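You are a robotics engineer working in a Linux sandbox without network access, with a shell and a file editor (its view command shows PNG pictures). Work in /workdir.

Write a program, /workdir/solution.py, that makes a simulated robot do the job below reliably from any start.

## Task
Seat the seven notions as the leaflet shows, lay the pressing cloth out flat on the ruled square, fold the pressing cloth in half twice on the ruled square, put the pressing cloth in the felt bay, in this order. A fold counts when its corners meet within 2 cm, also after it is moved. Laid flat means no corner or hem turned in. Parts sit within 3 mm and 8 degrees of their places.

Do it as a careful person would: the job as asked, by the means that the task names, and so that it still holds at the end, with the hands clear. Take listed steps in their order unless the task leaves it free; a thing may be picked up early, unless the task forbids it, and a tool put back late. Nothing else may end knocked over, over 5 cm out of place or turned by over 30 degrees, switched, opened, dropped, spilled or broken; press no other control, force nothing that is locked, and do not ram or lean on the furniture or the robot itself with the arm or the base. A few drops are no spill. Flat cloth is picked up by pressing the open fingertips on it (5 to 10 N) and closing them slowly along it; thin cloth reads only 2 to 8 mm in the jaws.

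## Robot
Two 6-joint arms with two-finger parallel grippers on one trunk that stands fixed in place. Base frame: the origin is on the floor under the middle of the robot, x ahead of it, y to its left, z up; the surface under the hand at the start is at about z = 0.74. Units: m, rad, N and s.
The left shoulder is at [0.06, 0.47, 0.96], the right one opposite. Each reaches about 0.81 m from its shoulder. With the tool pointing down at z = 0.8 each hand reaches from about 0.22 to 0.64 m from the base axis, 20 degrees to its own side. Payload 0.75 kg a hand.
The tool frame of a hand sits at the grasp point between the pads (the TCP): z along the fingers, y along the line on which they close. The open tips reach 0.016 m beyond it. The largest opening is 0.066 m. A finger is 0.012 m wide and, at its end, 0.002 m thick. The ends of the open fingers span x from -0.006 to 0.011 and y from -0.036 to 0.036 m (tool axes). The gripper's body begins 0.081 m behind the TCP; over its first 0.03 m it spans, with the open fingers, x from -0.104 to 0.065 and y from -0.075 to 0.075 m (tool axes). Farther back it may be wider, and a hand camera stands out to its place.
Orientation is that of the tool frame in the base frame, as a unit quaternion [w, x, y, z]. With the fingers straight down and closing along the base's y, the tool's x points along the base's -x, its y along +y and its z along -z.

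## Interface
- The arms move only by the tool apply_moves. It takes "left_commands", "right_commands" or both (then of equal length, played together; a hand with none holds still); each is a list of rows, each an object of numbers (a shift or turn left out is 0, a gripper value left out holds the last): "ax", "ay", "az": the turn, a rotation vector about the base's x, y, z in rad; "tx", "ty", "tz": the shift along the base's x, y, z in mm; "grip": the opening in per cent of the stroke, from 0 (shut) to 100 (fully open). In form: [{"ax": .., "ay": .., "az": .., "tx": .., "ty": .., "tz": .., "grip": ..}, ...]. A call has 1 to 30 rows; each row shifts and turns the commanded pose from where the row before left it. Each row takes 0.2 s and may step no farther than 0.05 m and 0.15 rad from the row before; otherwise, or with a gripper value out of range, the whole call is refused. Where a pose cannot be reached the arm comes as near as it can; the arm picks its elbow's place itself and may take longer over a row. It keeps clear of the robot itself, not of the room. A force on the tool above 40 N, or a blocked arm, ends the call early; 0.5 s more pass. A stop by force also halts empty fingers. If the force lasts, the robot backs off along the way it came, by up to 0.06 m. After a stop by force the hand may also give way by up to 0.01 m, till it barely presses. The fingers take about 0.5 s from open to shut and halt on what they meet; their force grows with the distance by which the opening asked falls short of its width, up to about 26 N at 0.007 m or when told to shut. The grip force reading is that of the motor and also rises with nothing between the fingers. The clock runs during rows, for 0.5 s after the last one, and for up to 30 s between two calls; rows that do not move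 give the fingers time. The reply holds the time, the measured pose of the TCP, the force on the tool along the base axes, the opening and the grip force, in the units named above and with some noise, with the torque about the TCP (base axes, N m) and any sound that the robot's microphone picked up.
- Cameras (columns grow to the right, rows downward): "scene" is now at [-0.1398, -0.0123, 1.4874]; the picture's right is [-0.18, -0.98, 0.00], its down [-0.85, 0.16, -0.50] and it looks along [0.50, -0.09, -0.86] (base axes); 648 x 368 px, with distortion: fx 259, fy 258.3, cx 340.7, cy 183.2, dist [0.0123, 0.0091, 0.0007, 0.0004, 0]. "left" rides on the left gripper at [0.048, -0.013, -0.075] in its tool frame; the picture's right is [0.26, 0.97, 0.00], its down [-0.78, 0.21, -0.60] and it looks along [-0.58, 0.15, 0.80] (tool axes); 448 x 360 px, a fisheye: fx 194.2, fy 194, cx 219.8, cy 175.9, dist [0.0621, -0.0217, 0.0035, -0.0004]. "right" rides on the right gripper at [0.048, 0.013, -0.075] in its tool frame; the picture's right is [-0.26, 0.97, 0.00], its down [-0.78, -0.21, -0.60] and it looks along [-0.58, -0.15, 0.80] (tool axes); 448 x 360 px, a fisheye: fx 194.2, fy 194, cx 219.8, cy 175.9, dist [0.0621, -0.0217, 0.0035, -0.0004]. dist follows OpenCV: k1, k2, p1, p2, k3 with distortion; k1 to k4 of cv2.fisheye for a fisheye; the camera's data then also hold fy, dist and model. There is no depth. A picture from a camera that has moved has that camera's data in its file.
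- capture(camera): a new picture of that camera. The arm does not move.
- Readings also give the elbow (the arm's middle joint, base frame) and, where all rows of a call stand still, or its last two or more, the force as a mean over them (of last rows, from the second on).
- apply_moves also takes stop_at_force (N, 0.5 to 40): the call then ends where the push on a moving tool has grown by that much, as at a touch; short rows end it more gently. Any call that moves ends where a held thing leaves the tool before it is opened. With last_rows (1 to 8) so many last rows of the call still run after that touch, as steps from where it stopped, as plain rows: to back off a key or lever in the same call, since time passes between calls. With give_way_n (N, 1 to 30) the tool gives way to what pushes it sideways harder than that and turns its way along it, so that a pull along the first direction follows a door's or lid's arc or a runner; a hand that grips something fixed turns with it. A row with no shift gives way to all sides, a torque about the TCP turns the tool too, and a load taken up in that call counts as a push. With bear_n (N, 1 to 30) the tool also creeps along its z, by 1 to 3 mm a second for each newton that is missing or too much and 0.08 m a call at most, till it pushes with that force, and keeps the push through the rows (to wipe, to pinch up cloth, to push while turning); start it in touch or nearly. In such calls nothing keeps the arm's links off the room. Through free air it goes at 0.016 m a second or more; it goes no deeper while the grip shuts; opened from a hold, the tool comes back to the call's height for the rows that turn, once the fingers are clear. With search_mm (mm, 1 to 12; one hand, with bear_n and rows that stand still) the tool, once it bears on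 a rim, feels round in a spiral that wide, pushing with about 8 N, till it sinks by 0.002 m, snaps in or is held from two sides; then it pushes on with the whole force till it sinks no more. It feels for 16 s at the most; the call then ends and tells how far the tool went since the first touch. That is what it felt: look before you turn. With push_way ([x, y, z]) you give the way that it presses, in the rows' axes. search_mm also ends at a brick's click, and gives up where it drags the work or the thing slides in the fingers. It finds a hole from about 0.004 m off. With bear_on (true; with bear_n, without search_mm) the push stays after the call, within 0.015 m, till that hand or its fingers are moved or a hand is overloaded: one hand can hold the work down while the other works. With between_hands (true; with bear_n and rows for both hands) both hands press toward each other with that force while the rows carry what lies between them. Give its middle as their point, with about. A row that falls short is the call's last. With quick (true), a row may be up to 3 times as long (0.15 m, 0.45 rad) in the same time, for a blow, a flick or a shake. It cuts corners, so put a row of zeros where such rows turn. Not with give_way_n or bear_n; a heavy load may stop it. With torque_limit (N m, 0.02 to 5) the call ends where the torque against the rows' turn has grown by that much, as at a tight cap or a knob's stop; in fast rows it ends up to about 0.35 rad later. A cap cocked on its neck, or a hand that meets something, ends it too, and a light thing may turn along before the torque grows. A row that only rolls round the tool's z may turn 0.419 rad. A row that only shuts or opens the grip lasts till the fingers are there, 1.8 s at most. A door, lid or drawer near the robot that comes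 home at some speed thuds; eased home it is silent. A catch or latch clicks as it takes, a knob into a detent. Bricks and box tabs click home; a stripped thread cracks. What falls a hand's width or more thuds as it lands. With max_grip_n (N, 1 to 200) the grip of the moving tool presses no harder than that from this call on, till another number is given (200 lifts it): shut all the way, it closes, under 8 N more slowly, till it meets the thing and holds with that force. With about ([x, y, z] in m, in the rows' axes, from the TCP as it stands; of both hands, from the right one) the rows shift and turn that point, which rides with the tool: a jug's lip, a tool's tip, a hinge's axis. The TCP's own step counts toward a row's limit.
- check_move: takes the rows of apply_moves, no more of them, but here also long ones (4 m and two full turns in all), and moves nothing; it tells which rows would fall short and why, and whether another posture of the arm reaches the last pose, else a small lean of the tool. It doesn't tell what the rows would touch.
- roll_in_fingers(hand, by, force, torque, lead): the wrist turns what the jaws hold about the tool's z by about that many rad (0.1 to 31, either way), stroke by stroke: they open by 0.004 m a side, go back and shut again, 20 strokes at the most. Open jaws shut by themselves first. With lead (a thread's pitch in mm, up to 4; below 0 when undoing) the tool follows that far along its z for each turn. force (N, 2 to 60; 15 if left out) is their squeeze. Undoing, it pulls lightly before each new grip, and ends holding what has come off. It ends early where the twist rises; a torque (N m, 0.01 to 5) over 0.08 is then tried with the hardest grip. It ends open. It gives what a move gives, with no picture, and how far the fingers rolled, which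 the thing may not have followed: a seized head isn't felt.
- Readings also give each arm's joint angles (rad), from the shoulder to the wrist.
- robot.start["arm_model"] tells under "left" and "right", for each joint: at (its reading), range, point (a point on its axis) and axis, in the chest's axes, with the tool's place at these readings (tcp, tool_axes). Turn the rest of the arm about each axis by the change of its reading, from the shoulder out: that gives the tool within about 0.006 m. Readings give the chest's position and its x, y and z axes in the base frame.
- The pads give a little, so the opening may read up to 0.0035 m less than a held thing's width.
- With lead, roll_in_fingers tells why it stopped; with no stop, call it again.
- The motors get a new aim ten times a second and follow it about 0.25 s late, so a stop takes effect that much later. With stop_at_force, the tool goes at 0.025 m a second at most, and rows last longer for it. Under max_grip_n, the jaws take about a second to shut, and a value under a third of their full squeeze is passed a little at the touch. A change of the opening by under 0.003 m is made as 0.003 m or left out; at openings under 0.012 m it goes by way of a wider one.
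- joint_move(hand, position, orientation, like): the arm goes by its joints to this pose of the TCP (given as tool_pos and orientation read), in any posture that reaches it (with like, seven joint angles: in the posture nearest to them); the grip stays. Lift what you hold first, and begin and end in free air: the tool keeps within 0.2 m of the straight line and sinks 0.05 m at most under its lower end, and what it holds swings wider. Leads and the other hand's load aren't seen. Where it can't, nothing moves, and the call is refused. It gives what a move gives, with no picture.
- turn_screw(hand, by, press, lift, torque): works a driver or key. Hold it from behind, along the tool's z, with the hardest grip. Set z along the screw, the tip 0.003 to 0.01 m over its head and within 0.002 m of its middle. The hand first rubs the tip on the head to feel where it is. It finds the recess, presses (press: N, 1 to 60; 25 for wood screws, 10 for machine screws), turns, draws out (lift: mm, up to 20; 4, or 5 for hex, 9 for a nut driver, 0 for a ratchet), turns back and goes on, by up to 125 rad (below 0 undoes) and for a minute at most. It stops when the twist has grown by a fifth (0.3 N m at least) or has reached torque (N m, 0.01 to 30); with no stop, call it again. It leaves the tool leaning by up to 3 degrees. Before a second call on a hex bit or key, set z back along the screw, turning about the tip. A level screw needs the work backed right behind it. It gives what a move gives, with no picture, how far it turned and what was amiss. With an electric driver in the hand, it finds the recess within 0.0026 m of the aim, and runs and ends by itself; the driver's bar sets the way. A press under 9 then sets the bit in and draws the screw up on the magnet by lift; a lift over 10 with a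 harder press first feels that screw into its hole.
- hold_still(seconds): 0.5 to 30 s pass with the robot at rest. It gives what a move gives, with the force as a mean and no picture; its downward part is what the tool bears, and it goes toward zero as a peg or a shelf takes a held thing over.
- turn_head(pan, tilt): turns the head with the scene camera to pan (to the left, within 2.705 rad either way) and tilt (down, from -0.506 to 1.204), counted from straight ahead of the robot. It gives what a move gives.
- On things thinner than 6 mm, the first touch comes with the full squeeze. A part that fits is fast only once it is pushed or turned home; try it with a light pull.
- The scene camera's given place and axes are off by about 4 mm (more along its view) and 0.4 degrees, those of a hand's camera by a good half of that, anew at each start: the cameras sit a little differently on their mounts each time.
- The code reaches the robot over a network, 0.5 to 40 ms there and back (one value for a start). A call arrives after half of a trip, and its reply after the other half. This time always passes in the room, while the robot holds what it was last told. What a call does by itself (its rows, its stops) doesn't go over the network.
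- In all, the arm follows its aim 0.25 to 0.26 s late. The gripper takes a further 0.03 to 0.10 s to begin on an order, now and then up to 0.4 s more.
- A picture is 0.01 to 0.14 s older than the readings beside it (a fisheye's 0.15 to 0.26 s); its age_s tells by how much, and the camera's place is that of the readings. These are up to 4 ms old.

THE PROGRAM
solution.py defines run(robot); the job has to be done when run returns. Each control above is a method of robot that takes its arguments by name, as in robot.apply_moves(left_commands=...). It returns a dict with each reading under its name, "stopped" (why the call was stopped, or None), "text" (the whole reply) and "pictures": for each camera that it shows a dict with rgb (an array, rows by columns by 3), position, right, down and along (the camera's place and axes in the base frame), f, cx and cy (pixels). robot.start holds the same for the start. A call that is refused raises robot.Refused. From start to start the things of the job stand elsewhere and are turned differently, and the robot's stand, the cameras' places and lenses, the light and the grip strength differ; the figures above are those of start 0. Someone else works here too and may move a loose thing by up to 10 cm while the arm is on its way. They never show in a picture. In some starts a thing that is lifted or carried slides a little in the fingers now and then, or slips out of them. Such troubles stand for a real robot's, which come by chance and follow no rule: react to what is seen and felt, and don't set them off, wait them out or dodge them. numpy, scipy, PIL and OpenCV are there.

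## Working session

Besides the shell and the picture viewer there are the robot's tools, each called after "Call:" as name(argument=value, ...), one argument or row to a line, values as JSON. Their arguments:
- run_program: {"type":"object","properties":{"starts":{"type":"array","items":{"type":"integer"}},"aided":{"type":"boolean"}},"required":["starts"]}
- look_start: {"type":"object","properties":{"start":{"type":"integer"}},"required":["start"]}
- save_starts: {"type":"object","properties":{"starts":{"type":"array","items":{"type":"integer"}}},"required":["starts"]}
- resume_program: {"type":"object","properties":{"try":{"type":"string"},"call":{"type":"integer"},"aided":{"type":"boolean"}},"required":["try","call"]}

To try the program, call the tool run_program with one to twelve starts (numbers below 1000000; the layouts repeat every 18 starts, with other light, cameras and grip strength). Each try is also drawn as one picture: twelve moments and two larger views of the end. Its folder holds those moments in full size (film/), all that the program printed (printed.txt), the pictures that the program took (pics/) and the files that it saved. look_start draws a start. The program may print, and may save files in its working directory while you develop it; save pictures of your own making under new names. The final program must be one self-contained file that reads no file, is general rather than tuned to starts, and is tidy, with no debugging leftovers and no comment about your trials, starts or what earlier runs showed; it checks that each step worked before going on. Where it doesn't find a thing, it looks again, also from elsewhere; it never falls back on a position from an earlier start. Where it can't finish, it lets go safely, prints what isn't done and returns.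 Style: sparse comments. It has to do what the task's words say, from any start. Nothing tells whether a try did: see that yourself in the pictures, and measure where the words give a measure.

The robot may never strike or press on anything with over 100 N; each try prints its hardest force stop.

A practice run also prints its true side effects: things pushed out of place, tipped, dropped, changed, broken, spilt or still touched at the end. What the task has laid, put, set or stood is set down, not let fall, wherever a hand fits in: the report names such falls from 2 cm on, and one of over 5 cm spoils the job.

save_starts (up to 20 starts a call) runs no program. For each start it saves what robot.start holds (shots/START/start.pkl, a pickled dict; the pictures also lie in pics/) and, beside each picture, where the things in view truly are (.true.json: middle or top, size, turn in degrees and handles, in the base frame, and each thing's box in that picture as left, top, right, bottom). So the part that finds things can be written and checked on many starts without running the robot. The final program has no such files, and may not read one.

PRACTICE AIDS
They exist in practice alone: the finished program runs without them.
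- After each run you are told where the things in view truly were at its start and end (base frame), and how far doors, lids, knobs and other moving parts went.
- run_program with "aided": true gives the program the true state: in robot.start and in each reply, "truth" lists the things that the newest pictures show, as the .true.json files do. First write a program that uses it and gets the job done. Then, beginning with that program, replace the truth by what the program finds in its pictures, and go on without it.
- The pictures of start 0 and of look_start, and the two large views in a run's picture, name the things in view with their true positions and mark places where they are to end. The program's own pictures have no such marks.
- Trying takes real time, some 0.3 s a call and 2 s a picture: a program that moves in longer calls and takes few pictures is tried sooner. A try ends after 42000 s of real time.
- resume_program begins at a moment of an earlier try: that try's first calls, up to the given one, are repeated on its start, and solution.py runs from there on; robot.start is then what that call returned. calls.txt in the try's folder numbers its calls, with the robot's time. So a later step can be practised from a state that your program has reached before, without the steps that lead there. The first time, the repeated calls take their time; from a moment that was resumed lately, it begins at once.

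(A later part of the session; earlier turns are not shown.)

```bash
cd /workdir && cat > src/f_notions.py <<'E'
OVERHEAD = 0.835
PITCHES = (0, -0.15, 0.15, -0.3, 0.3, -0.45, 0.45, -0.6)
# Places and yaws from the middle of the ruled square.
LOOKOUTS = {"left": [(-0.07, 0.32, 0.2, -0.2), (-0.07, 0.44, 0.2, -0.2), (0.02, 0.27, 0.2, -0.3), (-0.1, 0.33, 0.16, -0.9),
                     (-0.08, 0.17, 0.2, -0.6), (0.04, 0.24, 0.16, -0.3), (-0.1, 0.3, 0.16, 0.6), (0.0, 0.46, 0.17, 0.0)],
            "right": [(-0.08, -0.3, 0.19, 0.0), (-0.1, -0.25, 0.2, -0.5), (-0.08, -0.38, 0.2, 0.5), (-0.02, -0.3, 0.24, 0.0),
                      (-0.08, -0.1, 0.2, 0.3), (-0.08, 0.03, 0.2, 0.6), (0.03, -0.08, 0.2, 0.4)]}


def tray_solids(tray, notions):
    """The tray's walls and the things that stand on its board."""
    x, y = BAY_SIZE / 2
    walls = [([-x - 0.007, -y - 0.007], [-x, y + 0.007]), ([x, -y - 0.007], [x + 0.007, y + 0.007]),
             ([-x, -y - 0.007], [x, -y]), ([-x, y], [x, y + 0.007])]
    solids = [Solid(tray, BAY + np.r_[low, -BOARD], BAY + np.r_[high, 0.028]) for low, high in walls]
    for notion in notions:
        empty = (notion.radius + 0.005 if notion.ringed else 0.006, notion.entry)
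        solids.append(post(tray(notion.seat), *((notion.radius + 0.003, notion.height) if notion.seated else empty)))
    return solids


def loose(notions):
    return [notion for notion in notions if not notion.seated and notion.pose is not None]


def obstacles(rig, notions, but):
    others = [notion for notion in notions if notion is not but]
    return surroundings(rig) + [notion.solid() for notion in loose(others)] + tray_solids(rig.tray, others)


def clear_look(rig, arm):
    view = look_on_mat(rig, arm)
    view.clear = in_clear(view)
    return view


def rise_to(arm, z):
    return arm.pose.shifted(UP * max(0, z - tip_of(arm)[2]))


def lookouts(rig, arm):
    for x, y, z, yaw in LOOKOUTS[arm.name]:
        rig.go(arm, [rise_to(arm, OVERHEAD), arm.over(rig.mat([x, y, z]), yaw)], within=0.02)
        yield


def retreat(rig, arm):
    next(lookouts(rig, arm))


def floor_plan(rig):
    """Where loose notions may stand."""
    plan = Plan((0.18, rig.mat.p[0] + 0.2), rig.mat.p[1] + np.array([-0.52, 0.62]), 0.0015, TABLE + 0.003)
    plan.points[(np.abs(rig.tray.local(plan.points)[..., :2]) < [0.18, 0.125]).all(-1), 2] = rig.tray.p[2]
    plan.points[(np.abs(rig.mat.local(plan.points)[..., :2]) < [0.18, 0.17]).all(-1) & (plan.points[..., 2] < TABLE + BOARD), 2] = TABLE
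    return plan


def identify(notions, views, plan):
    """Places those notions anew that were not known or whose old place these views show; False if some are missing."""
    sought = [notion for notion in notions if not notion.seated and (notion.pose is None or any(map(notion.in_sight, views)))]
    taken = [notion for notion in notions if notion not in sought]
    for notion in sorted(sought, key=lambda notion: -notion.radius):
        poses = [pose for pose in sightings(notion, views, plan, 8)
                 if all(length((pose.p - other.pose.p)[:2]) > 0.8 * (other.radius + notion.radius) for other in taken)
                 and (not notion.thread or notion.wears_thread(views, pose) == notion.thread)]
        notion.pose = poses[0] if poses else None
        taken += [notion] * bool(poses)
    return len(taken) == len(notions)


def find_notions(rig, notions, arms):
    """Looks from more and more places while loose notions are missing."""
    views, plan = [], floor_plan(rig)
    for arm in arms:
        rig.let_go([arm], OPENING, 1)
        found = False
        for _ in lookouts(rig, arm):
            views.append(clear_look(rig, arm))
            found = len(views) >= 3 and identify(notions, views, plan)
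            if found:
                break
        retreat(rig, arm)
        if found:
            return


def spot(notion, view, within=0.02):
    """The notion's pose if the view shows it standing about where it was."""
    x, y, z = notion.pose.p
    plan = Plan((x - 0.04 - within, x + 0.04 + within), (y - 0.04 - within, y + 0.04 + within), 0.001, z)
    for pose in sightings(notion, [view], plan, 3):
        if length(pose.p - notion.pose.p) < within:
            return pose
    fit = notion.fit(view, view.clear, notion.pose, [0.003, 0.003, 0.001, 0, 0, 0], [6, 4, 2, 2])
    return fit.pose if fit.shown > 0.7 and fit.share > 0.7 else None


def holding(hold, foot, yaw):
    """The hand's pose that stands what it holds at this place."""
    return Pose(foot, turn(UP * yaw)) * hold.inverse()


def ways(arm, hold, foot, width, solids):
    """The yaws at which the hand fits in at this place, each after its cost, the easiest first."""
    options = []
    for swing in np.radians(np.arange(-150, 151, 10)):
        pose = holding(hold, foot, arm.outward(foot) + swing)
        room = clearance(pose, width, solids) if arm.reaches(pose) else 0
        if room > 0:
            options.append((0.1 * swing ** 2 + 3 * max(0, 1 - room / 0.012) ** 2, arm.outward(foot) + swing))
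    return sorted(options)


def plan_pick(arm, notion, goal, solids, twist=None):
    """The easiest hold and yaw for taking the notion so that it can be stood at the goal, turned by the twist."""
    options = []
    for pitch in PITCHES:
        R = tool_axes(0.0, [pitch, 0])
        hold = Pose(UP * notion.waist - R @ [0, 0, TIP - (notion.waist - notion.tips) / np.cos(pitch)], R).inverse()
        puts = ways(arm, hold, goal, 2 * notion.radius + 0.01, solids)
        takes = ways(arm, hold, notion.pose.p, 2 * notion.radius + 0.014, solids) if puts else []
        options += [(a + b + 3 * abs(pitch), hold, take) for (a, take), (b, put) in itertools.product(takes, puts)
                    if twist is None or abs(wrap(put - take - twist)) < 0.09]
        if any(cost < 0.3 + 3 * abs(pitch) for cost, _, _ in options):
            break
    return min(options, key=lambda option: option[0])[1:] if options else None


def holds(arm, notion):
    return 1.45 * notion.radius - 0.002 < arm.width < 2 * notion.radius + 0.003


def check_hold(arm, notion, view):
    """Measures how the notion sits between the fingers; False if it is not there."""
    if not holds(arm, notion):
        return False
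    hand, clear = view.pose * view.mount.inverse(), np.ones_like(view.clear)
    fit = notion.fit(view, clear, hand * notion.hold, [0.002, 0.0005, 0.002, 0.002, notion.height / 2, 0], [5, 3, 2, 2])
    if fit.share < 0.75:
        fits = [notion.fit(view, clear, hand * notion.hold * Pose([x, 0, z], turn([0, tilt, 0])), [0.004, 0.0005, 0.004, 0.002, 0.1, 0], [8, 5, 3, 2])
                for x, z, tilt in lattice([-0.004, 0, 0.004], [0.005, 0, -0.005, -0.01], [-0.2, 0, 0.2])]
        fit = max([fit] + fits, key=lambda other: other.share + 0.08 * (other is fit))
    if fit.share > 0.5:
        notion.hold = hand.inverse() * fit.pose
    notion.pose = hand * notion.hold
    notion.fitted = fit
    return True


def approach(rig, arm, notion, choose):
    """Takes the open hand to just over the notion while looking at it; gives the hold and yaw, or None."""
    height, last = OVERHEAD - notion.pose.p[2], None
    for _ in range(5):
        way = choose()
        if way is None:
            return None
        goal = holding(way[0], notion.pose.p, way[1])
        near = last is not None and length(last.p - goal.p) < 0.005 and length(last.twist_to(goal)[3:]) < 0.2
        if near and height < notion.height + 0.011:
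            return way
        if near:
            height = notion.height + 0.01
            rig.go(arm, goal.shifted(UP * (height - notion.tips)), 0.015, min(2 * notion.radius + 0.022, OPENING), 0.002)
        else:
            height = OVERHEAD - notion.pose.p[2]
            rig.go(arm, [rise_to(arm, OVERHEAD), goal.shifted(UP * (height - notion.tips))], width=OPENING, within=0.006)
        view, last = clear_look(rig, arm), goal
        seen = spot(notion, view)
        if seen is None:
            return None
        notion.pose = Pose(at_height(seen.p, notion.pose.p[2]), seen.R)
        if notion.cue is yellow and not near:
            notion.tab = tab_bearing(view, seen)
    return None


def pick_up(rig, arm, notion, choose):
    way = approach(rig, arm, notion, choose)
    if way is None:
        return False
    hold, yaw = way
    pose, opening = holding(hold, notion.pose.p, yaw), min(2 * notion.radius + 0.014, OPENING)
    if rig.move({arm: [pose.shifted(UP * (notion.height - notion.tips + 0.006)), pose]}, 0.007, {arm: opening}, stop_at_force=15):
        rig.settle({arm: pose}, 0.0018, 3)
        rig.grip({arm: 2 * notion.radius - 0.003}, 4)
        rig.grip({arm: 0.0}, 2)
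        notion.hold = arm.pose.inverse() * Pose(notion.pose.p, turn(UP * yaw))
        notion.hold.p[1] = 0
        notion.tab = None if notion.tab is None else notion.tab - yaw
        rig.move({arm: arm.pose.shifted(UP * 0.015)}, 0.008)
        if check_hold(arm, notion, clear_look(rig, arm)):
            return True
    rig.let_go([arm], opening)
    return False


def carry(rig, arm, notion, goal, solids):
    """Takes the held notion to above the goal, no higher than what lies between asks for."""
    points = np.concatenate([hand_points(arm.width), notion.hold(notion.points)])
    for level in np.arange(max((goal * notion.hold).p[2], TABLE + 0.022), 0.84, 0.01):
        route = [pose.shifted(UP * max(0, level - (pose * notion.hold).p[2])) for pose in (arm.pose, goal)]
        if all(solid.gap(arm.between(*route, t)(points)) > 0.008 for t in np.linspace(0, 1, 25) for solid in solids if solid is not PLATFORM):
            break
    return rig.go(arm, route, 0.022, within=0.004) and holds(arm, notion)


def release(rig, arm, notion):
    rig.grip({arm: arm.width + 0.003}, 3)
    rig.let_go([arm], 2 * notion.radius + 0.009, 2)
    rig.move({arm: [arm.pose.shifted(UP * (notion.height - notion.tips + 0.004)), rise_to(arm, OVERHEAD)]}, 0.012)


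def relay_place(rig, solids):
    """A free crossing of the ruling that both hands reach."""
    aim = np.array([max(0.31, rig.mat.p[0] - 0.15), min(0.0, rig.mat.p[1] + 0.15), TABLE])
    return min(rig.mat(lattice(*np.outer(MAT, np.arange(-3, 4) / 8), [0])),
               key=lambda p: length(p - aim) + 5 * max(0, 0.06 - min(solid.gap(p[None] + UP * 0.01) for solid in solids)))


def stand_at_relay(rig, arm, notion, solids):
    place = relay_place(rig, solids)
    for _ in range(3):
        options = ways(arm, notion.hold, place, arm.width + 0.012, solids)
        yaw = options[0][1] if options else arm.outward(place)
        if not (carry(rig, arm, notion, holding(notion.hold, place + UP * 0.01, yaw), solids) and check_hold(arm, notion, clear_look(rig, arm))):
            return False
        if notion.pose.R[2, 2] > 0.97:
            break
    rig.go(arm, holding(notion.hold, place + UP * 0.006, yaw), 0.01, within=0.003)
    rig.move({arm: holding(notion.hold, place - UP * 0.0005, yaw)}, 0.003)
    release(rig, arm, notion)
    notion.pose = Pose(place, np.eye(3))
    return True


def hand_over(rig, arm, notion, notions):
    """Stands the notion on the ruled square, where the right hand takes it best."""
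    solids = obstacles(rig, notions, notion)
    return (pick_up(rig, arm, notion, lambda: plan_pick(arm, notion, relay_place(rig, solids), solids))
            and stand_at_relay(rig, arm, notion, solids))


def look_at_tray(rig, notions, held=None):
    """The view of the right camera with the tray's pose in it, which also checks what the hand holds."""
    view = clear_look(rig, rig.right)
    if held and not check_hold(rig.right, held, view):
        return view, None
    hidden = [held.pose(held.points)] if held else []
    hidden += [notion.pose(notion.points) for notion in notions if notion.seated]
    tray = see_tray(view, rig.tray, hidden)
    if tray is not None:
        rig.tray = flat_pose(0, 0, bearing(tray.R[:, 0]), TABLE + BOARD)
        rig.tray.p[:2] = (tray([-0.12, 0, 0]) - rig.tray([-0.12, 0, 0]))[:2]
        for notion in notions:
            if notion.seated:
                notion.pose = rig.tray * Pose(notion.seat, np.eye(3))
    return view, tray


def find_tray(rig, notions):
    if not any(look_at_tray(rig, notions)[1] for _ in lookouts(rig, rig.right)):
        raise Failed("the fitting tray was not found")


def off_seat(rig, notion, notions):
    """Where the held notion's foot is from its seat and how much it tilts, with the seat's place; None if unseen."""
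    tray = look_at_tray(rig, notions, notion)[1]
    if tray is None:
        return None
    seat = tray(notion.seat)
    return notion.pose.p - seat, length(np.cross(notion.pose.R[:, 2], tray.R[:, 2])), seat


def line_up(rig, notion, notions, yaw, aim):
    """Brings the held notion to this offset from its seat and gives the seat's place; None if that is not near."""
    for _ in range(4):
        seen = off_seat(rig, notion, notions)
        if seen is None or length((seen[0] - aim)[:2]) > 0.015:
            return None
        off, tilt, seat = seen
        print("   off", (1e3 * off).round(1), round(np.degrees(tilt), 1), (1e3 * notion.hold.p).round(1), round(notion.fitted.share, 2))
        if length((off - aim)[:2]) < 0.002 and abs((off - aim)[2]) < 0.004 and tilt < 0.05:
            break
        rig.go(rig.right, holding(notion.hold, seat + aim, yaw), 0.008, within=0.0012)
    return seat


def insert(rig, notion, notions, yaw):
    """Lowers the notion onto its seat; where it catches on the way in, it is tried a little aside."""
    arm = rig.right
    for aside in [np.zeros(3)] * 2 + list(0.0015 * heading(np.array([0, 2, 1, 3]) * np.pi / 2)):
        seat = line_up(rig, notion, notions, yaw, aside + UP * (notion.entry + 0.007))
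        if seat is None:
            return False
        rig.move({arm: [holding(notion.hold, seat + aside + UP * (notion.entry + z), yaw) for z in (0.003, -0.005)]}, 0.0025)
        seen = off_seat(rig, notion, notions)
        if seen is None:
            return False
        off, tilt, seat = seen
        print("   in ", (1e3 * off).round(1), round(np.degrees(tilt), 1), (1e3 * notion.hold.p).round(1), round(notion.fitted.share, 2), arm.force)
        if off[2] < notion.entry - 0.0025 and length(off[:2]) < 0.003 and tilt < 0.09:
            tips = (tip_of(arm) - notion.pose.p)[2]
            low = max(0.0015, notion.ringed * (notion.entry + 0.002 - tips))
            if off[2] > low + 0.001:
                rig.move({arm: arm.pose.shifted(UP * (low - off[2]))}, 0.004)
            print("   down", (1e3 * ((arm.pose * notion.hold).p - seat)).round(1), arm.force)
            return True
        rig.move({arm: arm.pose.shifted(UP * (notion.entry + 0.007 - off[2]))}, 0.005)
    return False


def sits_home(rig, notion, notions):
    notion.seated, notion.pose = True, rig.tray * Pose(notion.seat, np.eye(3))
    view, tray = look_at_tray(rig, notions)
    home = (tray or rig.tray) * Pose(notion.seat, np.eye(3))
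    fit = notion.fit(view, view.clear, home, [0.002, 0.002, 0.002, 0, 0, 0], [5, 3, 2, 2], notion.ringed * (notion.entry + 0.003) - 0.001)
    off = home.local(fit.pose.p)
    print("   home", (1e3 * off).round(1), round(fit.share, 2), tray is not None)
    notion.seated = fit.share > 0.5 and length(off[:2]) < 0.0035 and off[2] < 0.005
    return notion.seated


def plan_seating(rig, notion, solids):
    """The tape measure's tab is to face the tray's front, as on the leaflet."""
    twist = None if notion.tab is None else bearing(-rig.tray.R[:, 0]) - notion.tab
    return plan_pick(rig.right, notion, rig.tray(notion.seat), solids, twist)


def seat_notion(rig, notion, notions):
    arm, solids = rig.right, obstacles(rig, notions, notion)
    if not pick_up(rig, arm, notion, lambda: plan_seating(rig, notion, solids)):
        return False
    for _ in range(3):
        seat, solids = rig.tray(notion.seat), obstacles(rig, notions, notion)
        options = ways(arm, notion.hold, seat, arm.width + 0.009, solids)
        if not options:
            return False
        yaw = options[0][1]
        if notion.tab is not None:
            wanted = bearing(-rig.tray.R[:, 0]) - notion.tab
            yaw = wanted if any(abs(wrap(wanted - option[1])) < 0.18 for option in options) else yaw
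        above = holding(notion.hold, seat + UP * (notion.entry + 0.008), yaw)
        if not carry(rig, arm, notion, above, solids + [Solid(rig.tray, [-0.18, -0.125, -BOARD], [0.18, 0.125, 0.03])]):
            return False
        if insert(rig, notion, notions, yaw):
            release(rig, arm, notion)
            return sits_home(rig, notion, notions)
        if not holds(arm, notion) or length(rig.tray(notion.seat) - seat) < 0.01:
            return False
    return False


def seat_notions(rig):
    notions = the_notions()
    find_tray(rig, notions)
    for notion in notions:
        arm, relayed = rig.left, False
        for _ in range(10):
            if notion.pose is None:
                find_notions(rig, notions, sorted(rig.arms, key=lambda other: other is not arm))
            if notion.pose is None:
                break
            notion.tab = None
            arm = rig.right if length(rig.right.lean_to_reach(notion.pose.p + UP * 0.03)) == 0 else rig.left
            if relayed or (arm is rig.right and notion.cue is not yellow and plan_seating(rig, notion, obstacles(rig, notions, notion))):
                arm, relayed = rig.right, False
                if seat_notion(rig, notion, notions):
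                    break
            else:
                relayed = hand_over(rig, arm, notion, notions)
            if not relayed and notion.hold is not None and holds(arm, notion):
                relayed = stand_at_relay(rig, arm, notion, obstacles(rig, notions, notion))
            retreat(rig, arm)
            if not relayed:
                notion.pose = None
            if arm is rig.right:
                find_tray(rig, notions)
        if not notion.seated:
            raise Failed(f"the {notion.name} could not be seated")
        retreat(rig, rig.right)
    return notions
E
cat > e49.py <<'E'
def where(n):
    t=SPY.truth[[k for k in SPY.truth if k.endswith(n.name) or k==n.name.replace(' ',' cotton ')][0]]
    return np.array(t['centre'])-SPY.truth['ruled square']['top']+RIG.mat.p-UP*n.height/2,t
_ch=check_hold
def check_hold(arm,n,view):
    r=_ch(arm,n,view); LOG[-1].update(tag='hand '+n.name,name=n.name,hold=(n.hold.p,n.hold.R))
    if not r or n.fitted.share<0.7 or where(n)[1]['tilt']>4: print(SPY.n,'hold',arm.name[0],r,arm.width,(1e3*n.hold.p).round(1),round(n.fitted.share,2) if r else '',(1e3*(n.pose.p-where(n)[0])).round(1),where(n)[1]['tilt'])
    return r
_spot=spot
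def spot(n,v,*a):
    r=_spot(n,v,*a); LOG[-1].update(tag='spot '+n.name); e=1e3*((n.pose.p if r is None else r.p)-where(n)[0])
    if r is None or length(e[:2])>2.5: print(SPY.n,'spot',n.name,r is not None,e.round(1),where(n)[1]['tilt'])
    return r
_fn=find_notions
def find_notions(rig,N,arms):
    k=SPY.n; _fn(rig,N,arms); print(SPY.n,'found',SPY.n-k,[(n.name[:5],None if n.pose is None else int(1e3*length(n.pose.p-where(n)[0]))) for n in N if not n.seated])
SUM=[]
def loud(name):
    f=globals()[name]
    def g(rig,*a):
        r=f(rig,*a); n=[x for x in a if isinstance(x,Notion)][0]
        if name=='seat_notion': LOG[-1]['tag']='seated '+n.name
        if not r or name=='seat_notion':
            p,t=where(n); s=f"{SPY.n} {name} {n.name} {r} {(1e3*(p-rig.tray(n.seat))).round(1)} tilt {t['tilt']} yaw {t['yaw']}"; print(s); SUM.append(s); STATES[SPY.n]=state(rig)
        return r
    globals()[name]=g
loud('seat_notion'); loud('hand_over')
def body(robot):
    rig,L,R=begin(robot) if 'STATE' not in globals() else resume(robot)
    try: seat_notions(rig); rig.park(L,R); mark(rig,'seated')
    finally: print('\n'*25+'\n'.join(SUM))
E
./x.sh e49.py
```

```text
(no output)
```

Call:
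run_program(
  starts=[0,2,3,7,11,5],
  aided=true,
)

```text
start 0: the program ran to its end; ended at 917 s after 683 calls; force stops 0; side effects: none; picture: runs/084_start0/film.png
truly, at the start (base frame, m): blue cotton reel middle [0.363, 0.155, 0.764], turned 179.0 degrees; red cotton reel middle [0.37, 0.352, 0.764], turned -89.0 degrees; black cotton reel middle [0.392, 0.268, 0.764], turned 78.0 degrees; tailors thimble middle [0.297, 0.219, 0.755], turned 163.0 degrees; round tape measure middle [0.281, 0.357, 0.755], turned 74.0 degrees; little pincushion middle [0.293, 0.271, 0.763], turned -150.0 degrees; chalk pen middle [0.311, 0.174, 0.776], turned 47.0 degrees; pressing cloth middle [0.52, 0.341, 0.756], its own corners [[0.473, 0.446, 0.741], [0.46, 0.3, 0.74], [0.578, 0.287, 0.741], [0.589, 0.436, 0.741]], 30% lying open; ruled square top [0.4, -0.08, 0.74], turned -90.0 degrees; felt bay top [0.475, -0.415, 0.748], turned -90.0 degrees; pink notions tray middle [0.323, 0.255, 0.746], turned -89.0 degrees; patched orange t-shirt middle [0.756, 0.321, 0.778], its own corners (two of the hem, then the upper outer ends) [[0.786, 0.298, 0.745], [0.728, 0.309, 0.745], [0.661, 0.288, 0.745], [0.806, 0.364, 0.745]], the middle of its top edge [0.721, 0.325, 0.804], 17% lying open; mending basket middle [0.745, 0.315, 0.767], turned -90.0 degrees
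truly, at the end (base frame, m): blue cotton reel middle [0.318, -0.325, 0.768], turned 133.0 degrees; red cotton reel middle [0.318, -0.386, 0.768], turned 129.0 degrees; black cotton reel middle [0.317, -0.445, 0.768], turned -50.0 degrees; tailors thimble middle [0.317, -0.506, 0.759], turned 56.0 degrees; round tape measure middle [0.258, -0.336, 0.759], turned -87.0 degrees; little pincushion middle [0.259, -0.42, 0.772], turned 140.0 degrees; chalk pen middle [0.259, -0.5, 0.78], turned -35.0 degrees; pressing cloth middle [0.52, 0.341, 0.756], its own corners [[0.473, 0.446, 0.741], [0.46, 0.3, 0.74], [0.578, 0.287, 0.741], [0.589, 0.436, 0.741]], 30% lying open; ruled square top [0.4, -0.08, 0.74], turned -90.0 degrees; felt bay top [0.471, -0.415, 0.748], turned -90.0 degrees; wooden fitting tray middle [0.406, -0.415, 0.758], turned -90.0 degrees; pink notions tray middle [0.323, 0.255, 0.746], turned -89.0 degrees; folded blue t-shirt middle [0.705, -0.47, 0.771], turned -89.0 degrees
home [-0.4  0.4  1.3] 0.92 True
272 seat_notion black reel True [ 0.1 -0.7  0. ] tilt 0 yaw -50.0
   off [ 1.5 -0.6 52.5] 0.5 [-1.7 -0.3 25.6] 0.87
   off [ 0.8  0.4 22.7] 0.6 [-0.8 -0.  24.1] 0.91
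   in  [-1.5  0.   9.9] 0.9 [-0.5 -0.1 23.2] 0.87 [ 1.4 -0.2  4.1]
   down [-1.5  0.2  2.2] [1.9 0.5 6. ]
   home [-0.6  0.1  2.1] 0.95 True
336 seat_notion thimble True [ 0.3 -0.9 -0.5] tilt 0 yaw 56.0
387 seat_notion tape measure False [ 52.4 350.2  -8. ] tilt 0 yaw 39.0
412 found 20 [('tape ', 1), ('pincu', 1), ('chalk', 0)]
464 seat_notion tape measure False [ 53.8 351.4  -8. ] tilt 0 yaw 38.0
489 found 19 [('tape ', 0), ('pincu', 1), ('chalk', 0)]
   off [-0.7 -0.9 45.8] 0.3 [-0.9 -0.4 27.6] 0.82
   off [-0.1 -0.6 14.7] 0.3 [-0.4 -0.4 27.4] 0.87
   in  [-1.7 -0.2  3.8] 0.6 [-0.7 -0.3 27. ] 0.93 [2.3 0.8 3.1]
   down [-1.8 -0.2  1.4] [3.2 1.4 7.6]
   home [-0.6 -0.6  0.5] 0.89 True
559 seat_notion tape measure True [-0.9 -0.   0. ] tilt 0 yaw -87.0
611 hold r True 0.0365 [-11.7  -0.7  29. ] 0.77 [ 1.6  0.6 -3.7] 15
   off [ 1.6 -1.  46.3] 0.3 [-11.7  -0.7  29. ] 0.77
616 hold r True 0.0365 [-11.5  -0.3  27.4] 0.9 [ 1.8  1.6 -2.5] 15
   off [-0.   0.3 15.5] 2.7 [-11.5  -0.3  27.4] 0.9
619 hold r True 0.0365 [-11.3  -0.2  27.1] 0.86 [ 0.8  0.7 -1.7] 18
   in  [1.2 0.3 4.3] 0.3 [-11.3  -0.2  27.1] 0.86 [-2.   1.4  7.4]
   down [1.3 0.5 3.4] [-2.6  1.8 19.4]
   home [2.  0.3 2.1] 0.77 True
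625 seat_notion pincushion True [ 0.9 -0.4  5. ] tilt 19 yaw 140.0
   off [ 0.3 -0.9 50.1] 0.2 [ 0.  -0.6 46.7] 0.83
   off [-1.3 -0.1 28.4] 0.8 [ 0.7 -0.6 47.1] 0.78
   in  [-1.  -0.4 17. ] 0.1 [ 0.7 -1.  47.4] 0.81 [ 0.4 -1.8  5. ]
   down [-0.6 -0.   1.8] [ 1.1 -1.5  4.6]
   home [ 0.1 -1.1 -2.9] 0.81 True
681 seat_notion chalk pen True [ 0.6 -1.1  0. ] tilt 0 yaw -35.0
== call 683 t 917.5 seated

























100 seat_notion blue reel True [0.5 0.3 0. ] tilt 0 yaw 134.0
172 seat_notion red reel True [ 0.8 -0.4  0. ] tilt 0 yaw 129.0
211 seat_notion black reel False [ -9.3 460.6  -8. ] tilt 0 yaw 47.0
272 seat_notion black reel True [ 0.1 -0.7  0. ] tilt 0 yaw -50.0
336 seat_notion thimble True [ 0.3 -0.9 -0.5] tilt 0 yaw 56.0
387 seat_notion tape measure False [ 52.4 350.2  -8. ] tilt 0 yaw 39.0
464 seat_notion tape measure False [ 53.8 351.4  -8. ] tilt 0 yaw 38.0
559 seat_notion tape measure True [-0.9 -0.   0. ] tilt 0 yaw -87.0
625 seat_notion pincushion True [ 0.9 -0.4  5. ] tilt 19 yaw 140.0
681 seat_notion chalk pen True [ 0.6 -1.1  0. ] tilt 0 yaw -35.0

start 2: the program ran to its end; ended at 578 s after 408 calls; force stops 0; side effects: none; picture: runs/084_start2/film.png
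truly, at the start (base frame, m): blue cotton reel middle [0.504, 0.128, 0.76], turned -159.0 degrees; red cotton reel middle [0.417, 0.139, 0.764], turned 53.0 degrees; black cotton reel middle [0.287, 0.176, 0.764], turned 87.0 degrees; tailors thimble middle [0.336, 0.159, 0.755], turned -97.0 degrees; round tape measure middle [0.391, 0.29, 0.755], turned 160.0 degrees; little pincushion middle [0.298, 0.286, 0.763], turned 33.0 degrees; chalk pen middle [0.301, 0.13, 0.776], turned -168.0 degrees; pressing cloth middle [0.57, 0.291, 0.756], its own corners [[0.523, 0.396, 0.741], [0.51, 0.25, 0.74], [0.628, 0.237, 0.741], [0.639, 0.386, 0.741]], 30% lying open; ruled square top [0.45, -0.13, 0.74], turned -90.0 degrees; felt bay top [0.525, -0.465, 0.748], turned -90.0 degrees; pink notions tray middle [0.362, 0.234, 0.746], turned -92.0 degrees
truly, at the end (base frame, m): blue cotton reel middle [0.371, -0.376, 0.768], turned 127.0 degrees; red cotton reel middle [0.371, -0.436, 0.768], turned -61.0 degrees; black cotton reel middle [0.37, -0.495, 0.768], turned -26.0 degrees; tailors thimble middle [0.37, -0.555, 0.759], turned 84.0 degrees; round tape measure middle [0.315, 0.012, 0.751], turned 127.0 degrees; little pincushion middle [0.298, 0.286, 0.763], turned 33.0 degrees; chalk pen middle [0.301, 0.13, 0.776], turned -168.0 degrees; pressing cloth middle [0.57, 0.291, 0.756], its own corners [[0.523, 0.396, 0.741], [0.51, 0.25, 0.74], [0.628, 0.237, 0.741], [0.639, 0.386, 0.741]], 30% lying open; ruled square top [0.45, -0.13, 0.74], turned -90.0 degrees; felt bay top [0.524, -0.465, 0.748], turned -90.0 degrees; pink notions tray middle [0.362, 0.234, 0.746], turned -92.0 degrees; wooden fitting tray middle [0.459, -0.465, 0.758], turned -90.0 degrees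; folded blue t-shirt middle [0.755, -0.52, 0.771], turned -89.0 degrees; folded blue t-shirt middle [0.765, -0.516, 0.75], turned -91.0 degrees
== call 27 t 38.3 calibrated
42 found 12 [('blue ', 0), ('red r', 1), ('black', 1), ('thimb', 0), ('tape ', 1), ('pincu', 1), ('chalk', 0)]
   off [-0.5 -0.5 46.2] 0.3 [ 1.9 -0.3 27.6] 0.9
   off [ 0.2 -0.1 34.2] 0.3 [ 1.8 -0.5 27.4] 0.87
   in  [-0.4  0.1 23.6] 0.9 [ 2.1 -0.5 27.3] 0.88 [ 3.3 -1.   3.1]
   down [-1.3 -0.2  1.4] [ 2.3 -1.2  7.5]
   home [ 1.   0.1 -0.7] 0.79 True
102 seat_notion blue reel True [0.1 0.1 0. ] tilt 0 yaw 127.0
   off [ 0.2  0.1 56.3] 0.3 [ 0.7 -0.4 28. ] 0.94
   off [ 1.  -0.8 35.3] 0.6 [ 0.8 -0.7 27.6] 0.95
   in  [-0.1 -0.5 21.4] 0.4 [ 0.7 -0.4 28. ] 0.93 [ 0.4 -0.8  3.1]
   down [-0.5 -0.5  2.5] [ 3.  -1.5  3.6]
   home [0.6 0.1 0.6] 0.98 True
167 seat_notion red reel True [ 0.6 -0.   0. ] tilt 0 yaw -60.0
   off [ 0.8 -1.4 57. ] 0.2 [-0.4 -0.5 28.8] 0.96
   off [ 0.5 -0.1 35. ] 0.9 [ 0.  -0.4 28.8] 0.92
   in  [-0.5 -0.  23.1] 0.3 [ 0.1 -0.1 28.8] 0.93 [ 1.6 -1.3  4.3]
   down [-0.4  0.4  1.1] [ 1.7 -1.6  4.1]
   home [-0.3  0.3  1.5] 0.98 True
233 seat_notion black reel True [-0.   1.2  0. ] tilt 0 yaw -26.0
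   off [ 0.3 -0.1 53.2] 0.6 [-4.5 -0.4 23.1] 0.8
   off [-0.4 -0.4 21.6] 0.3 [-3.8 -0.2 22.2] 0.91
   in  [-1.4  0.7  7.6] 0.4 [-4.5 -0.3 23.3] 0.87 [ 2.1 -0.3  3.7]
   down [-1.1  1.   2.1] [3.7 0.8 3.8]
   home [-0.7  1.1  2.8] 0.91 True
294 seat_notion thimble True [ 0.6  1.5 -0.5] tilt 0 yaw 84.0
345 seat_notion tape measure False [  5.  398.6  -8. ] tilt 0 yaw 127.0
408 found 54 [('tape ', None), ('pincu', 0), ('chalk', 1)]

























102 seat_notion blue reel True [0.1 0.1 0. ] tilt 0 yaw 127.0
167 seat_notion red reel True [ 0.6 -0.   0. ] tilt 0 yaw -60.0
233 seat_notion black reel True [-0.   1.2  0. ] tilt 0 yaw -26.0
294 seat_notion thimble True [ 0.6  1.5 -0.5] tilt 0 yaw 84.0
345 seat_notion tape measure False [  5.  398.6  -8. ] tilt 0 yaw 127.0
Traceback (most recent call last):
  File "solution.py", line 1873, in devrun
    try: body(SPY)
         ~~~~^^^^^
  File "solution.py", line 2008, in body
    try: seat_notions(rig); rig.park(L,R); mark(rig,'seated')
         ~~~~~~~~~~~~^^^^^
  File "solution.py", line 1497, in seat_notions
    raise Failed(f"the {notion.name} could not be seated")
<run_path>.Failed: the tape measure could not be seated

start 3: the program ran to its end; ended at 193 s after 109 calls; force stops 0; side effects: none; picture: runs/084_start3/film.png
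truly, at the start (base frame, m): blue cotton reel middle [0.334, 0.115, 0.764], turned -46.0 degrees; red cotton reel middle [0.315, 0.236, 0.764], turned -20.0 degrees; black cotton reel middle [0.345, 0.179, 0.764], turned -22.0 degrees; tailors thimble middle [0.392, 0.263, 0.755], turned -48.0 degrees; round tape measure middle [0.455, 0.065, 0.751], turned -150.0 degrees; little pincushion middle [0.266, 0.125, 0.763], turned 104.0 degrees; chalk pen middle [0.252, 0.062, 0.776], turned -48.0 degrees; pressing cloth middle [0.52, 0.241, 0.756], its own corners [[0.473, 0.346, 0.741], [0.46, 0.2, 0.74], [0.578, 0.187, 0.741], [0.589, 0.336, 0.741]], 30% lying open; ruled square top [0.4, -0.18, 0.74], turned -90.0 degrees; felt bay top [0.475, -0.515, 0.748], turned -90.0 degrees; pink notions tray middle [0.312, 0.165, 0.746], turned -90.0 degrees; leaflet middle [0.701, -0.163, 0.873], turned -93.0 degrees; wooden fitting tray middle [0.41, -0.515, 0.758], turned -90.0 degrees
truly, at the end (base frame, m): blue cotton reel middle [0.29, 0.068, 0.764], turned -49.0 degrees; red cotton reel middle [0.315, 0.236, 0.764], turned -20.0 degrees; black cotton reel middle [0.345, 0.179, 0.764], turned -22.0 degrees; tailors thimble middle [0.392, 0.263, 0.755], turned -48.0 degrees; round tape measure middle [0.455, 0.065, 0.751], turned -150.0 degrees; little pincushion middle [0.266, 0.125, 0.763], turned 104.0 degrees; chalk pen middle [0.252, 0.062, 0.776], turned -48.0 degrees; pressing cloth middle [0.52, 0.241, 0.756], its own corners [[0.473, 0.346, 0.741], [0.46, 0.2, 0.74], [0.578, 0.187, 0.741], [0.589, 0.336, 0.741]], 30% lying open; ruled square top [0.4, -0.18, 0.74], turned -90.0 degrees; felt bay top [0.475, -0.515, 0.748], turned -90.0 degrees; pink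 notions tray middle [0.312, 0.165, 0.746], turned -90.0 degrees; wooden fitting tray middle [0.41, -0.515, 0.758], turned -90.0 degrees; folded blue t-shirt middle [0.705, -0.57, 0.771], turned -89.0 degrees; folded blue t-shirt middle [0.715, -0.566, 0.75], turned -91.0 degrees
== call 29 t 40.5 calibrated
46 found 14 [('blue ', 2), ('red r', 4), ('black', 3), ('thimb', 3), ('tape ', 1), ('pincu', 3), ('chalk', 1)]
53 spot blue reel False [46.1 47.7 -0.5] 0
53 hand_over blue reel False [-30.7 492.8  -4. ] tilt 0 yaw -49.0
109 found 54 [('blue ', None), ('red r', 3), ('black', 122), ('thimb', None), ('tape ', 1), ('pincu', 3), ('chalk', 1)]

























53 hand_over blue reel False [-30.7 492.8  -4. ] tilt 0 yaw -49.0
Traceback (most recent call last):
  File "solution.py", line 1873, in devrun
    try: body(SPY)
         ~~~~^^^^^
  File "solution.py", line 2008, in body
    try: seat_notions(rig); rig.park(L,R); mark(rig,'seated')
         ~~~~~~~~~~~~^^^^^
  File "solution.py", line 1497, in seat_notions
    raise Failed(f"the {notion.name} could not be seated")
<run_path>.Failed: the blue reel could not be seated

start 7: the program ran to its end; ended at 1003 s after 728 calls; force stops 0; side effects: none; picture: runs/084_start7/film.png
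truly, at the start (base frame, m): blue cotton reel middle [0.395, 0.175, 0.764], turned -127.0 degrees; red cotton reel middle [0.454, 0.154, 0.76], turned 123.0 degrees; black cotton reel middle [0.283, 0.157, 0.764], turned -37.0 degrees; tailors thimble middle [0.269, 0.211, 0.755], turned -139.0 degrees; round tape measure middle [0.269, 0.373, 0.755], turned -46.0 degrees; little pincushion middle [0.379, 0.358, 0.763], turned 43.0 degrees; chalk pen middle [0.339, 0.217, 0.776], turned 13.0 degrees; pressing cloth middle [0.519, 0.341, 0.756], its own corners [[0.473, 0.446, 0.741], [0.46, 0.3, 0.74], [0.577, 0.287, 0.741], [0.589, 0.436, 0.741]], 30% lying open; ruled square top [0.4, -0.08, 0.74], turned -90.0 degrees; felt bay top [0.475, -0.415, 0.748], turned -90.0 degrees; pink notions tray middle [0.325, 0.265, 0.746], turned -90.0 degrees; patched orange t-shirt middle [0.756, 0.321, 0.778], its own corners (two of the hem, then the upper outer ends) [[0.786, 0.298, 0.745], [0.728, 0.309, 0.745], [0.661, 0.289, 0.745], [0.806, 0.364, 0.745]], the middle of its top edge [0.721, 0.325, 0.804], 17% lying open; leaflet middle [0.746, -0.087, 0.873], turned -104.0 degrees; mending basket middle [0.745, 0.315, 0.767], turned -90.0 degrees; wooden fitting tray middle [0.41, -0.415, 0.758], turned -90.0 degrees
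truly, at the end (base frame, m): blue cotton reel middle [0.321, -0.325, 0.768], turned 174.0 degrees; red cotton reel middle [0.321, -0.384, 0.768], turned 83.0 degrees; black cotton reel middle [0.321, -0.445, 0.768], turned -145.0 degrees; tailors thimble middle [0.321, -0.505, 0.759], turned 100.0 degrees; round tape measure middle [0.263, -0.335, 0.759], turned -90.0 degrees; little pincushion middle [0.263, -0.42, 0.772], turned -111.0 degrees; chalk pen middle [0.263, -0.5, 0.78], turned -72.0 degrees; pressing cloth middle [0.519, 0.341, 0.756], its own corners [[0.473, 0.446, 0.741], [0.46, 0.3, 0.74], [0.577, 0.287, 0.741], [0.589, 0.436, 0.741]], 30% lying open; ruled square top [0.4, -0.08, 0.74], turned -90.0 degrees; felt bay top [0.475, -0.415, 0.748], turned -90.0 degrees; wooden fitting tray middle [0.41, -0.415, 0.758], turned -90.0 degrees; pink notions tray middle [0.325, 0.265, 0.746], turned -90.0 degrees; folded blue t-shirt middle [0.705, -0.469, 0.771], turned -89.0 degrees
imble True [-0.1 -0.7 -0.5] tilt 0 yaw 100.0
   [call 537 stop] stopped in row 4 (left hand): the held thing left the tool; the commanded pose is now the measured one []
   off [-0.1  1.4 49.8] 0.8 [ 0.4 -0.5 27.2] 0.94
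   off [-1.2  0.2 15.1] 1.5 [ 1.2 -0.2 26.3] 0.89
   in  [0.4 0.1 1.7] 0.6 [ 0.2 -0.2 27.1] 0.84 [-0.5  1.6 10. ]
   down [0.2 0.3 1.8] [-0.5  1.6 10. ]
   home [ 0.4 -0.7 -1.4] 0.65 True
588 seat_notion tape measure True [-0.3 -1.   0. ] tilt 0 yaw -90.0
610 hold l True 0.0364 [-13.    1.   26.9] 0.84 [-0.5 -2.6 -2.8] 27
648 hold r True 0.0364 [-5.7 -0.4 28. ] 0.89 [ 1.4  1.  -1.4] 10
   off [ 0.  -0.7 45.9] 2.9 [-5.7 -0.4 28. ] 0.89
652 hold r True 0.0364 [-5.9 -0.4 28.1] 0.91 [ 0.5  0.7 -1.7] 14
   off [ 0.8  0.2 14.6] 0.9 [-5.9 -0.4 28.1] 0.91
655 hold r True 0.0364 [-6.  -0.5 28.1] 0.88 [ 0.1  0.5 -1.6] 17
   in  [0.8 0.2 4.7] 0.9 [-6.  -0.5 28.1] 0.88 [ 0.4  0.8 13. ]
   down [1.5 0.2 4.1] [-0.4  0.3 25.8]
   home [2.7 0.2 1.5] 0.79 True
661 seat_notion pincushion True [ 1.6 -0.5  5. ] tilt 19 yaw -110.0
674 hold l True 0.0145 [-3.   0.6 42.6] 0.7 [ 0.9  0.1 -1.4] 0
   off [ 0.4  0.6 49.6] 0.7 [-3.  -0.8 45.7] 0.91
   off [-1.2 -0.3 27.4] 0.8 [-1.9 -0.8 46.7] 0.75
   in  [ 0.6 -0.9 19.5] 2.3 [-2.8 -0.8 45.9] 0.79 [1.2 2.  4.4]
   off [ 3.  -1.2 30.8] 2.5 [-2.7 -0.7 45.9] 0.85
   off [ 0.6  0.8 28. ] 0.3 [-2.5 -0.8 46.5] 0.82
   in  [ 0.2 -1.  15.9] 2.6 [-3.6 -1.  45.2] 0.75 [1.9 1.4 3.8]
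   down [ 0.  -1.   1.4] [4.7 0.2 4.2]
   home [ 0.4 -0.7 -3.1] 0.86 True
726 seat_notion chalk pen True [ 0.9 -1.7  0. ] tilt 0 yaw -72.0
== call 728 t 1002.9 seated

























81 seat_notion blue reel False [-12.9 339.3  -8. ] tilt 0 yaw -146.0
136 seat_notion blue reel True [0.3 0.  0. ] tilt 0 yaw 174.0
202 seat_notion red reel True [ 0.1 -0.3  0. ] tilt 0 yaw 83.0
236 seat_notion black reel False [ 69.1 472.7  -8. ] tilt 0 yaw -42.0
300 seat_notion black reel False [-10.5 459.8  -8. ] tilt 0 yaw -50.0
335 seat_notion black reel False [-10.6 459.8  -8. ] tilt 0 yaw -50.0
369 seat_notion black reel False [-10.4 459.6  -8. ] tilt 0 yaw -50.0
403 seat_notion black reel False [-10.5 459.7  -8. ] tilt 0 yaw -50.0
464 seat_notion black reel True [ 0.8 -1.5  0. ] tilt 0 yaw -145.0
527 seat_notion thimble True [-0.1 -0.7 -0.5] tilt 0 yaw 100.0
588 seat_notion tape measure True [-0.3 -1.   0. ] tilt 0 yaw -90.0
661 seat_notion pincushion True [ 1.6 -0.5  5. ] tilt 19 yaw -110.0
726 seat_notion chalk pen True [ 0.9 -1.7  0. ] tilt 0 yaw -72.0

start 11: the program ran to its end; ended at 851 s after 649 calls; force stops 0; side effects: none; picture: runs/084_start11/film.png
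truly, at the start (base frame, m): blue cotton reel middle [0.467, 0.17, 0.764], turned -87.0 degrees; red cotton reel middle [0.444, 0.344, 0.764], turned 172.0 degrees; black cotton reel middle [0.424, 0.225, 0.764], turned -81.0 degrees; tailors thimble middle [0.491, 0.253, 0.755], turned -68.0 degrees; round tape measure middle [0.346, 0.37, 0.755], turned 33.0 degrees; little pincushion middle [0.398, 0.175, 0.763], turned 92.0 degrees; chalk pen middle [0.521, 0.198, 0.772], turned 148.0 degrees; pressing cloth middle [0.62, 0.341, 0.756], its own corners [[0.573, 0.446, 0.741], [0.56, 0.3, 0.74], [0.678, 0.287, 0.741], [0.689, 0.436, 0.741]], 30% lying open; ruled square top [0.5, -0.08, 0.74], turned -90.0 degrees; felt bay top [0.575, -0.415, 0.748], turned -90.0 degrees; pink notions tray middle [0.412, 0.264, 0.746], turned -87.0 degrees
truly, at the end (base frame, m): blue cotton reel middle [0.418, -0.326, 0.768], turned -161.0 degrees; red cotton reel middle [0.417, -0.386, 0.768], turned 37.0 degrees; black cotton reel middle [0.418, -0.445, 0.768], turned -143.0 degrees; tailors thimble middle [0.418, -0.506, 0.759], turned 171.0 degrees; round tape measure middle [0.359, -0.336, 0.759], turned -91.0 degrees; little pincushion middle [0.36, -0.421, 0.772], turned 31.0 degrees; chalk pen middle [0.359, -0.5, 0.78], turned 58.0 degrees; pressing cloth middle [0.62, 0.341, 0.756], its own corners [[0.573, 0.446, 0.741], [0.56, 0.3, 0.74], [0.678, 0.287, 0.741], [0.689, 0.436, 0.741]], 30% lying open; ruled square top [0.5, -0.08, 0.74], turned -90.0 degrees; felt bay top [0.571, -0.415, 0.748], turned -90.0 degrees; wooden fitting tray middle [0.506, -0.415, 0.758], turned -90.0 degrees; pink notions tray middle [0.412, 0.264, 0.746], turned -87.0 degrees
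0.2  0.9  0.9] [ 1.5 -0.4  6.3]
   home [-0.3  0.2  1.1] 0.99 True
320 seat_notion black reel True [-0.3 -0.3  0. ] tilt 0 yaw -143.0
   off [-0.2 -0.8 54.5] 0.4 [-2.8 -0.8 24.4] 0.83
   off [-1.8  0.2 22.4] 0.9 [-2.3 -0.2 23.1] 0.78
   in  [-1.3  0.1  8.1] 0.8 [-2.2 -0.5 23.4] 0.87 [1.8 0.7 3.1]
   down [-1.1  0.3  1.9] [2.6 0.6 6.8]
   home [-0.9  0.1  4. ] 0.88 True
380 seat_notion thimble True [-0.6 -1.3 -0.5] tilt 0 yaw 171.0
   [call 428 stop] stopped in row 7 (right hand): the force on the tool changed by as much as was asked; the commanded pose now lies on the row's line, as far along as the tool got []
429 seat_notion tape measure False [  4.1 349.   -8. ] tilt 0 yaw -4.0
459 found 24 [('tape ', 1), ('pincu', 0), ('chalk', 3)]
   off [ 0.1 -2.2 46. ] 1.0 [-1.2 -0.5 24.9] 0.87
   off [-0.3 -1.5 14.6] 0.4 [-1.6 -0.4 26. ] 0.89
   in  [-1.2 -0.1  3.7] 0.5 [-1.3 -0.6 26.1] 0.93 [ 0.1 -0.2  2.9]
   down [-1.3 -0.   1.4] [1.6 0.1 4.1]
   home [-0.6 -0.5 -0.9] 0.97 True
524 seat_notion tape measure True [-0.9  0.5  0. ] tilt 0 yaw -91.0
575 hold r True 0.0366 [-8.  -0.9 28.9] 0.75 [ 4.5 -1.3 -2.5] 13
   off [ 2.7 -1.5 45.5] 1.9 [-8.  -0.9 28.9] 0.75
578 hold r True 0.0366 [-7.1 -0.5 27.1] 0.91 [ 1.6  0.4 -1.6] 15
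   off [ 0.2 -0.2 18.3] 0.7 [-7.1 -0.5 27.1] 0.91
581 hold r True 0.0366 [-6.7 -0.8 26.6] 0.86 [ 2.   0.3 -0.8] 15
   in  [0.7 0.1 5. ] 0.2 [-6.7 -0.8 26.6] 0.86 [-4.7 -0.8 11.2]
   down [1.6 0.3 4.5] [-0.7 -0.4 17.6]
   home [2.4 0.1 2.1] 0.77 True
587 seat_notion pincushion True [0.5 0.9 5. ] tilt 18 yaw 31.0
   off [-2.  -0.5 46.6] 0.3 [ 0.7 -1.2 51. ] 0.78
   off [ 0.5 -0.2 29.5] 0.8 [ 1.5 -1.  50.6] 0.83
   in  [ 0.1 -0.5 16.1] 1.9 [ 0.1 -1.  50.3] 0.86 [ 0.9 -0.5  3.7]
   down [-0.2 -0.1  1.2] [2.8 0.  4.3]
   home [ 0.1 -0.3 -2.9] 0.78 True
647 seat_notion chalk pen True [-1.3  0.6  0. ] tilt 0 yaw 58.0
== call 649 t 851.4 seated

























110 seat_notion blue reel True [-1.2 -0.3  0. ] tilt 0 yaw -161.0
188 seat_notion red reel True [-0.9 -0.3  0. ] tilt 0 yaw 37.0
234 seat_notion black reel False [-55.4 461.7  -8. ] tilt 0 yaw -56.0
320 seat_notion black reel True [-0.3 -0.3  0. ] tilt 0 yaw -143.0
380 seat_notion thimble True [-0.6 -1.3 -0.5] tilt 0 yaw 171.0
429 seat_notion tape measure False [  4.1 349.   -8. ] tilt 0 yaw -4.0
524 seat_notion tape measure True [-0.9  0.5  0. ] tilt 0 yaw -91.0
587 seat_notion pincushion True [0.5 0.9 5. ] tilt 18 yaw 31.0
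647 seat_notion chalk pen True [-1.3  0.6  0. ] tilt 0 yaw 58.0

start 5: the program ran to its end; ended at 165 s after 85 calls; force stops 0; side effects: none; picture: runs/084_start5/film.png
truly, at the start (base frame, m): blue cotton reel middle [0.321, 0.177, 0.764], turned 115.0 degrees; red cotton reel middle [0.451, 0.204, 0.76], turned -140.0 degrees; black cotton reel middle [0.346, 0.337, 0.764], turned -41.0 degrees; tailors thimble middle [0.394, 0.249, 0.755], turned -153.0 degrees; round tape measure middle [0.272, 0.31, 0.755], turned -87.0 degrees; little pincushion middle [0.252, 0.217, 0.763], turned -31.0 degrees; chalk pen middle [0.322, 0.259, 0.776], turned -27.0 degrees; pressing cloth middle [0.52, 0.341, 0.756], its own corners [[0.473, 0.446, 0.741], [0.46, 0.3, 0.74], [0.578, 0.287, 0.741], [0.589, 0.436, 0.741]], 30% lying open; ruled square top [0.4, -0.08, 0.74], turned -90.0 degrees; felt bay top [0.475, -0.415, 0.748], turned -90.0 degrees; pink notions tray middle [0.316, 0.232, 0.746], turned -87.0 degrees
truly, at the end (base frame, m): blue cotton reel middle [0.321, 0.177, 0.764], turned 115.0 degrees; red cotton reel middle [0.451, 0.204, 0.76], turned -140.0 degrees; black cotton reel middle [0.346, 0.337, 0.764], turned -41.0 degrees; tailors thimble middle [0.394, 0.249, 0.755], turned -153.0 degrees; round tape measure middle [0.272, 0.31, 0.755], turned -87.0 degrees; little pincushion middle [0.252, 0.217, 0.763], turned -31.0 degrees; chalk pen middle [0.322, 0.259, 0.776], turned -27.0 degrees; pressing cloth middle [0.52, 0.341, 0.756], its own corners [[0.473, 0.446, 0.741], [0.46, 0.3, 0.74], [0.578, 0.287, 0.741], [0.589, 0.436, 0.741]], 30% lying open; ruled square top [0.4, -0.08, 0.74], turned -90.0 degrees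; felt bay top [0.475, -0.415, 0.748], turned -90.0 degrees; pink notions tray middle [0.316, 0.232, 0.746], turned -87.0 degrees; wooden fitting tray middle [0.41, -0.415, 0.758], turned -90.0 degrees; folded blue t-shirt middle [0.705, -0.47, 0.771], turned -89.0 degrees; folded blue t-shirt middle [0.715, -0.466, 0.75], turned -91.0 degrees
== call 26 t 38.4 calibrated
85 found 56 [('blue ', None), ('red r', 2), ('black', 2), ('thimb', None), ('tape ', 1), ('pincu', 2), ('chalk', 1)]


























Traceback (most recent call last):
  File "solution.py", line 1873, in devrun
    try: body(SPY)
         ~~~~^^^^^
  File "solution.py", line 2008, in body
    try: seat_notions(rig); rig.park(L,R); mark(rig,'seated')
         ~~~~~~~~~~~~^^^^^
  File "solution.py", line 1497, in seat_notions
    raise Failed(f"the {notion.name} could not be seated")
<run_path>.Failed: the blue reel could not be seated
```

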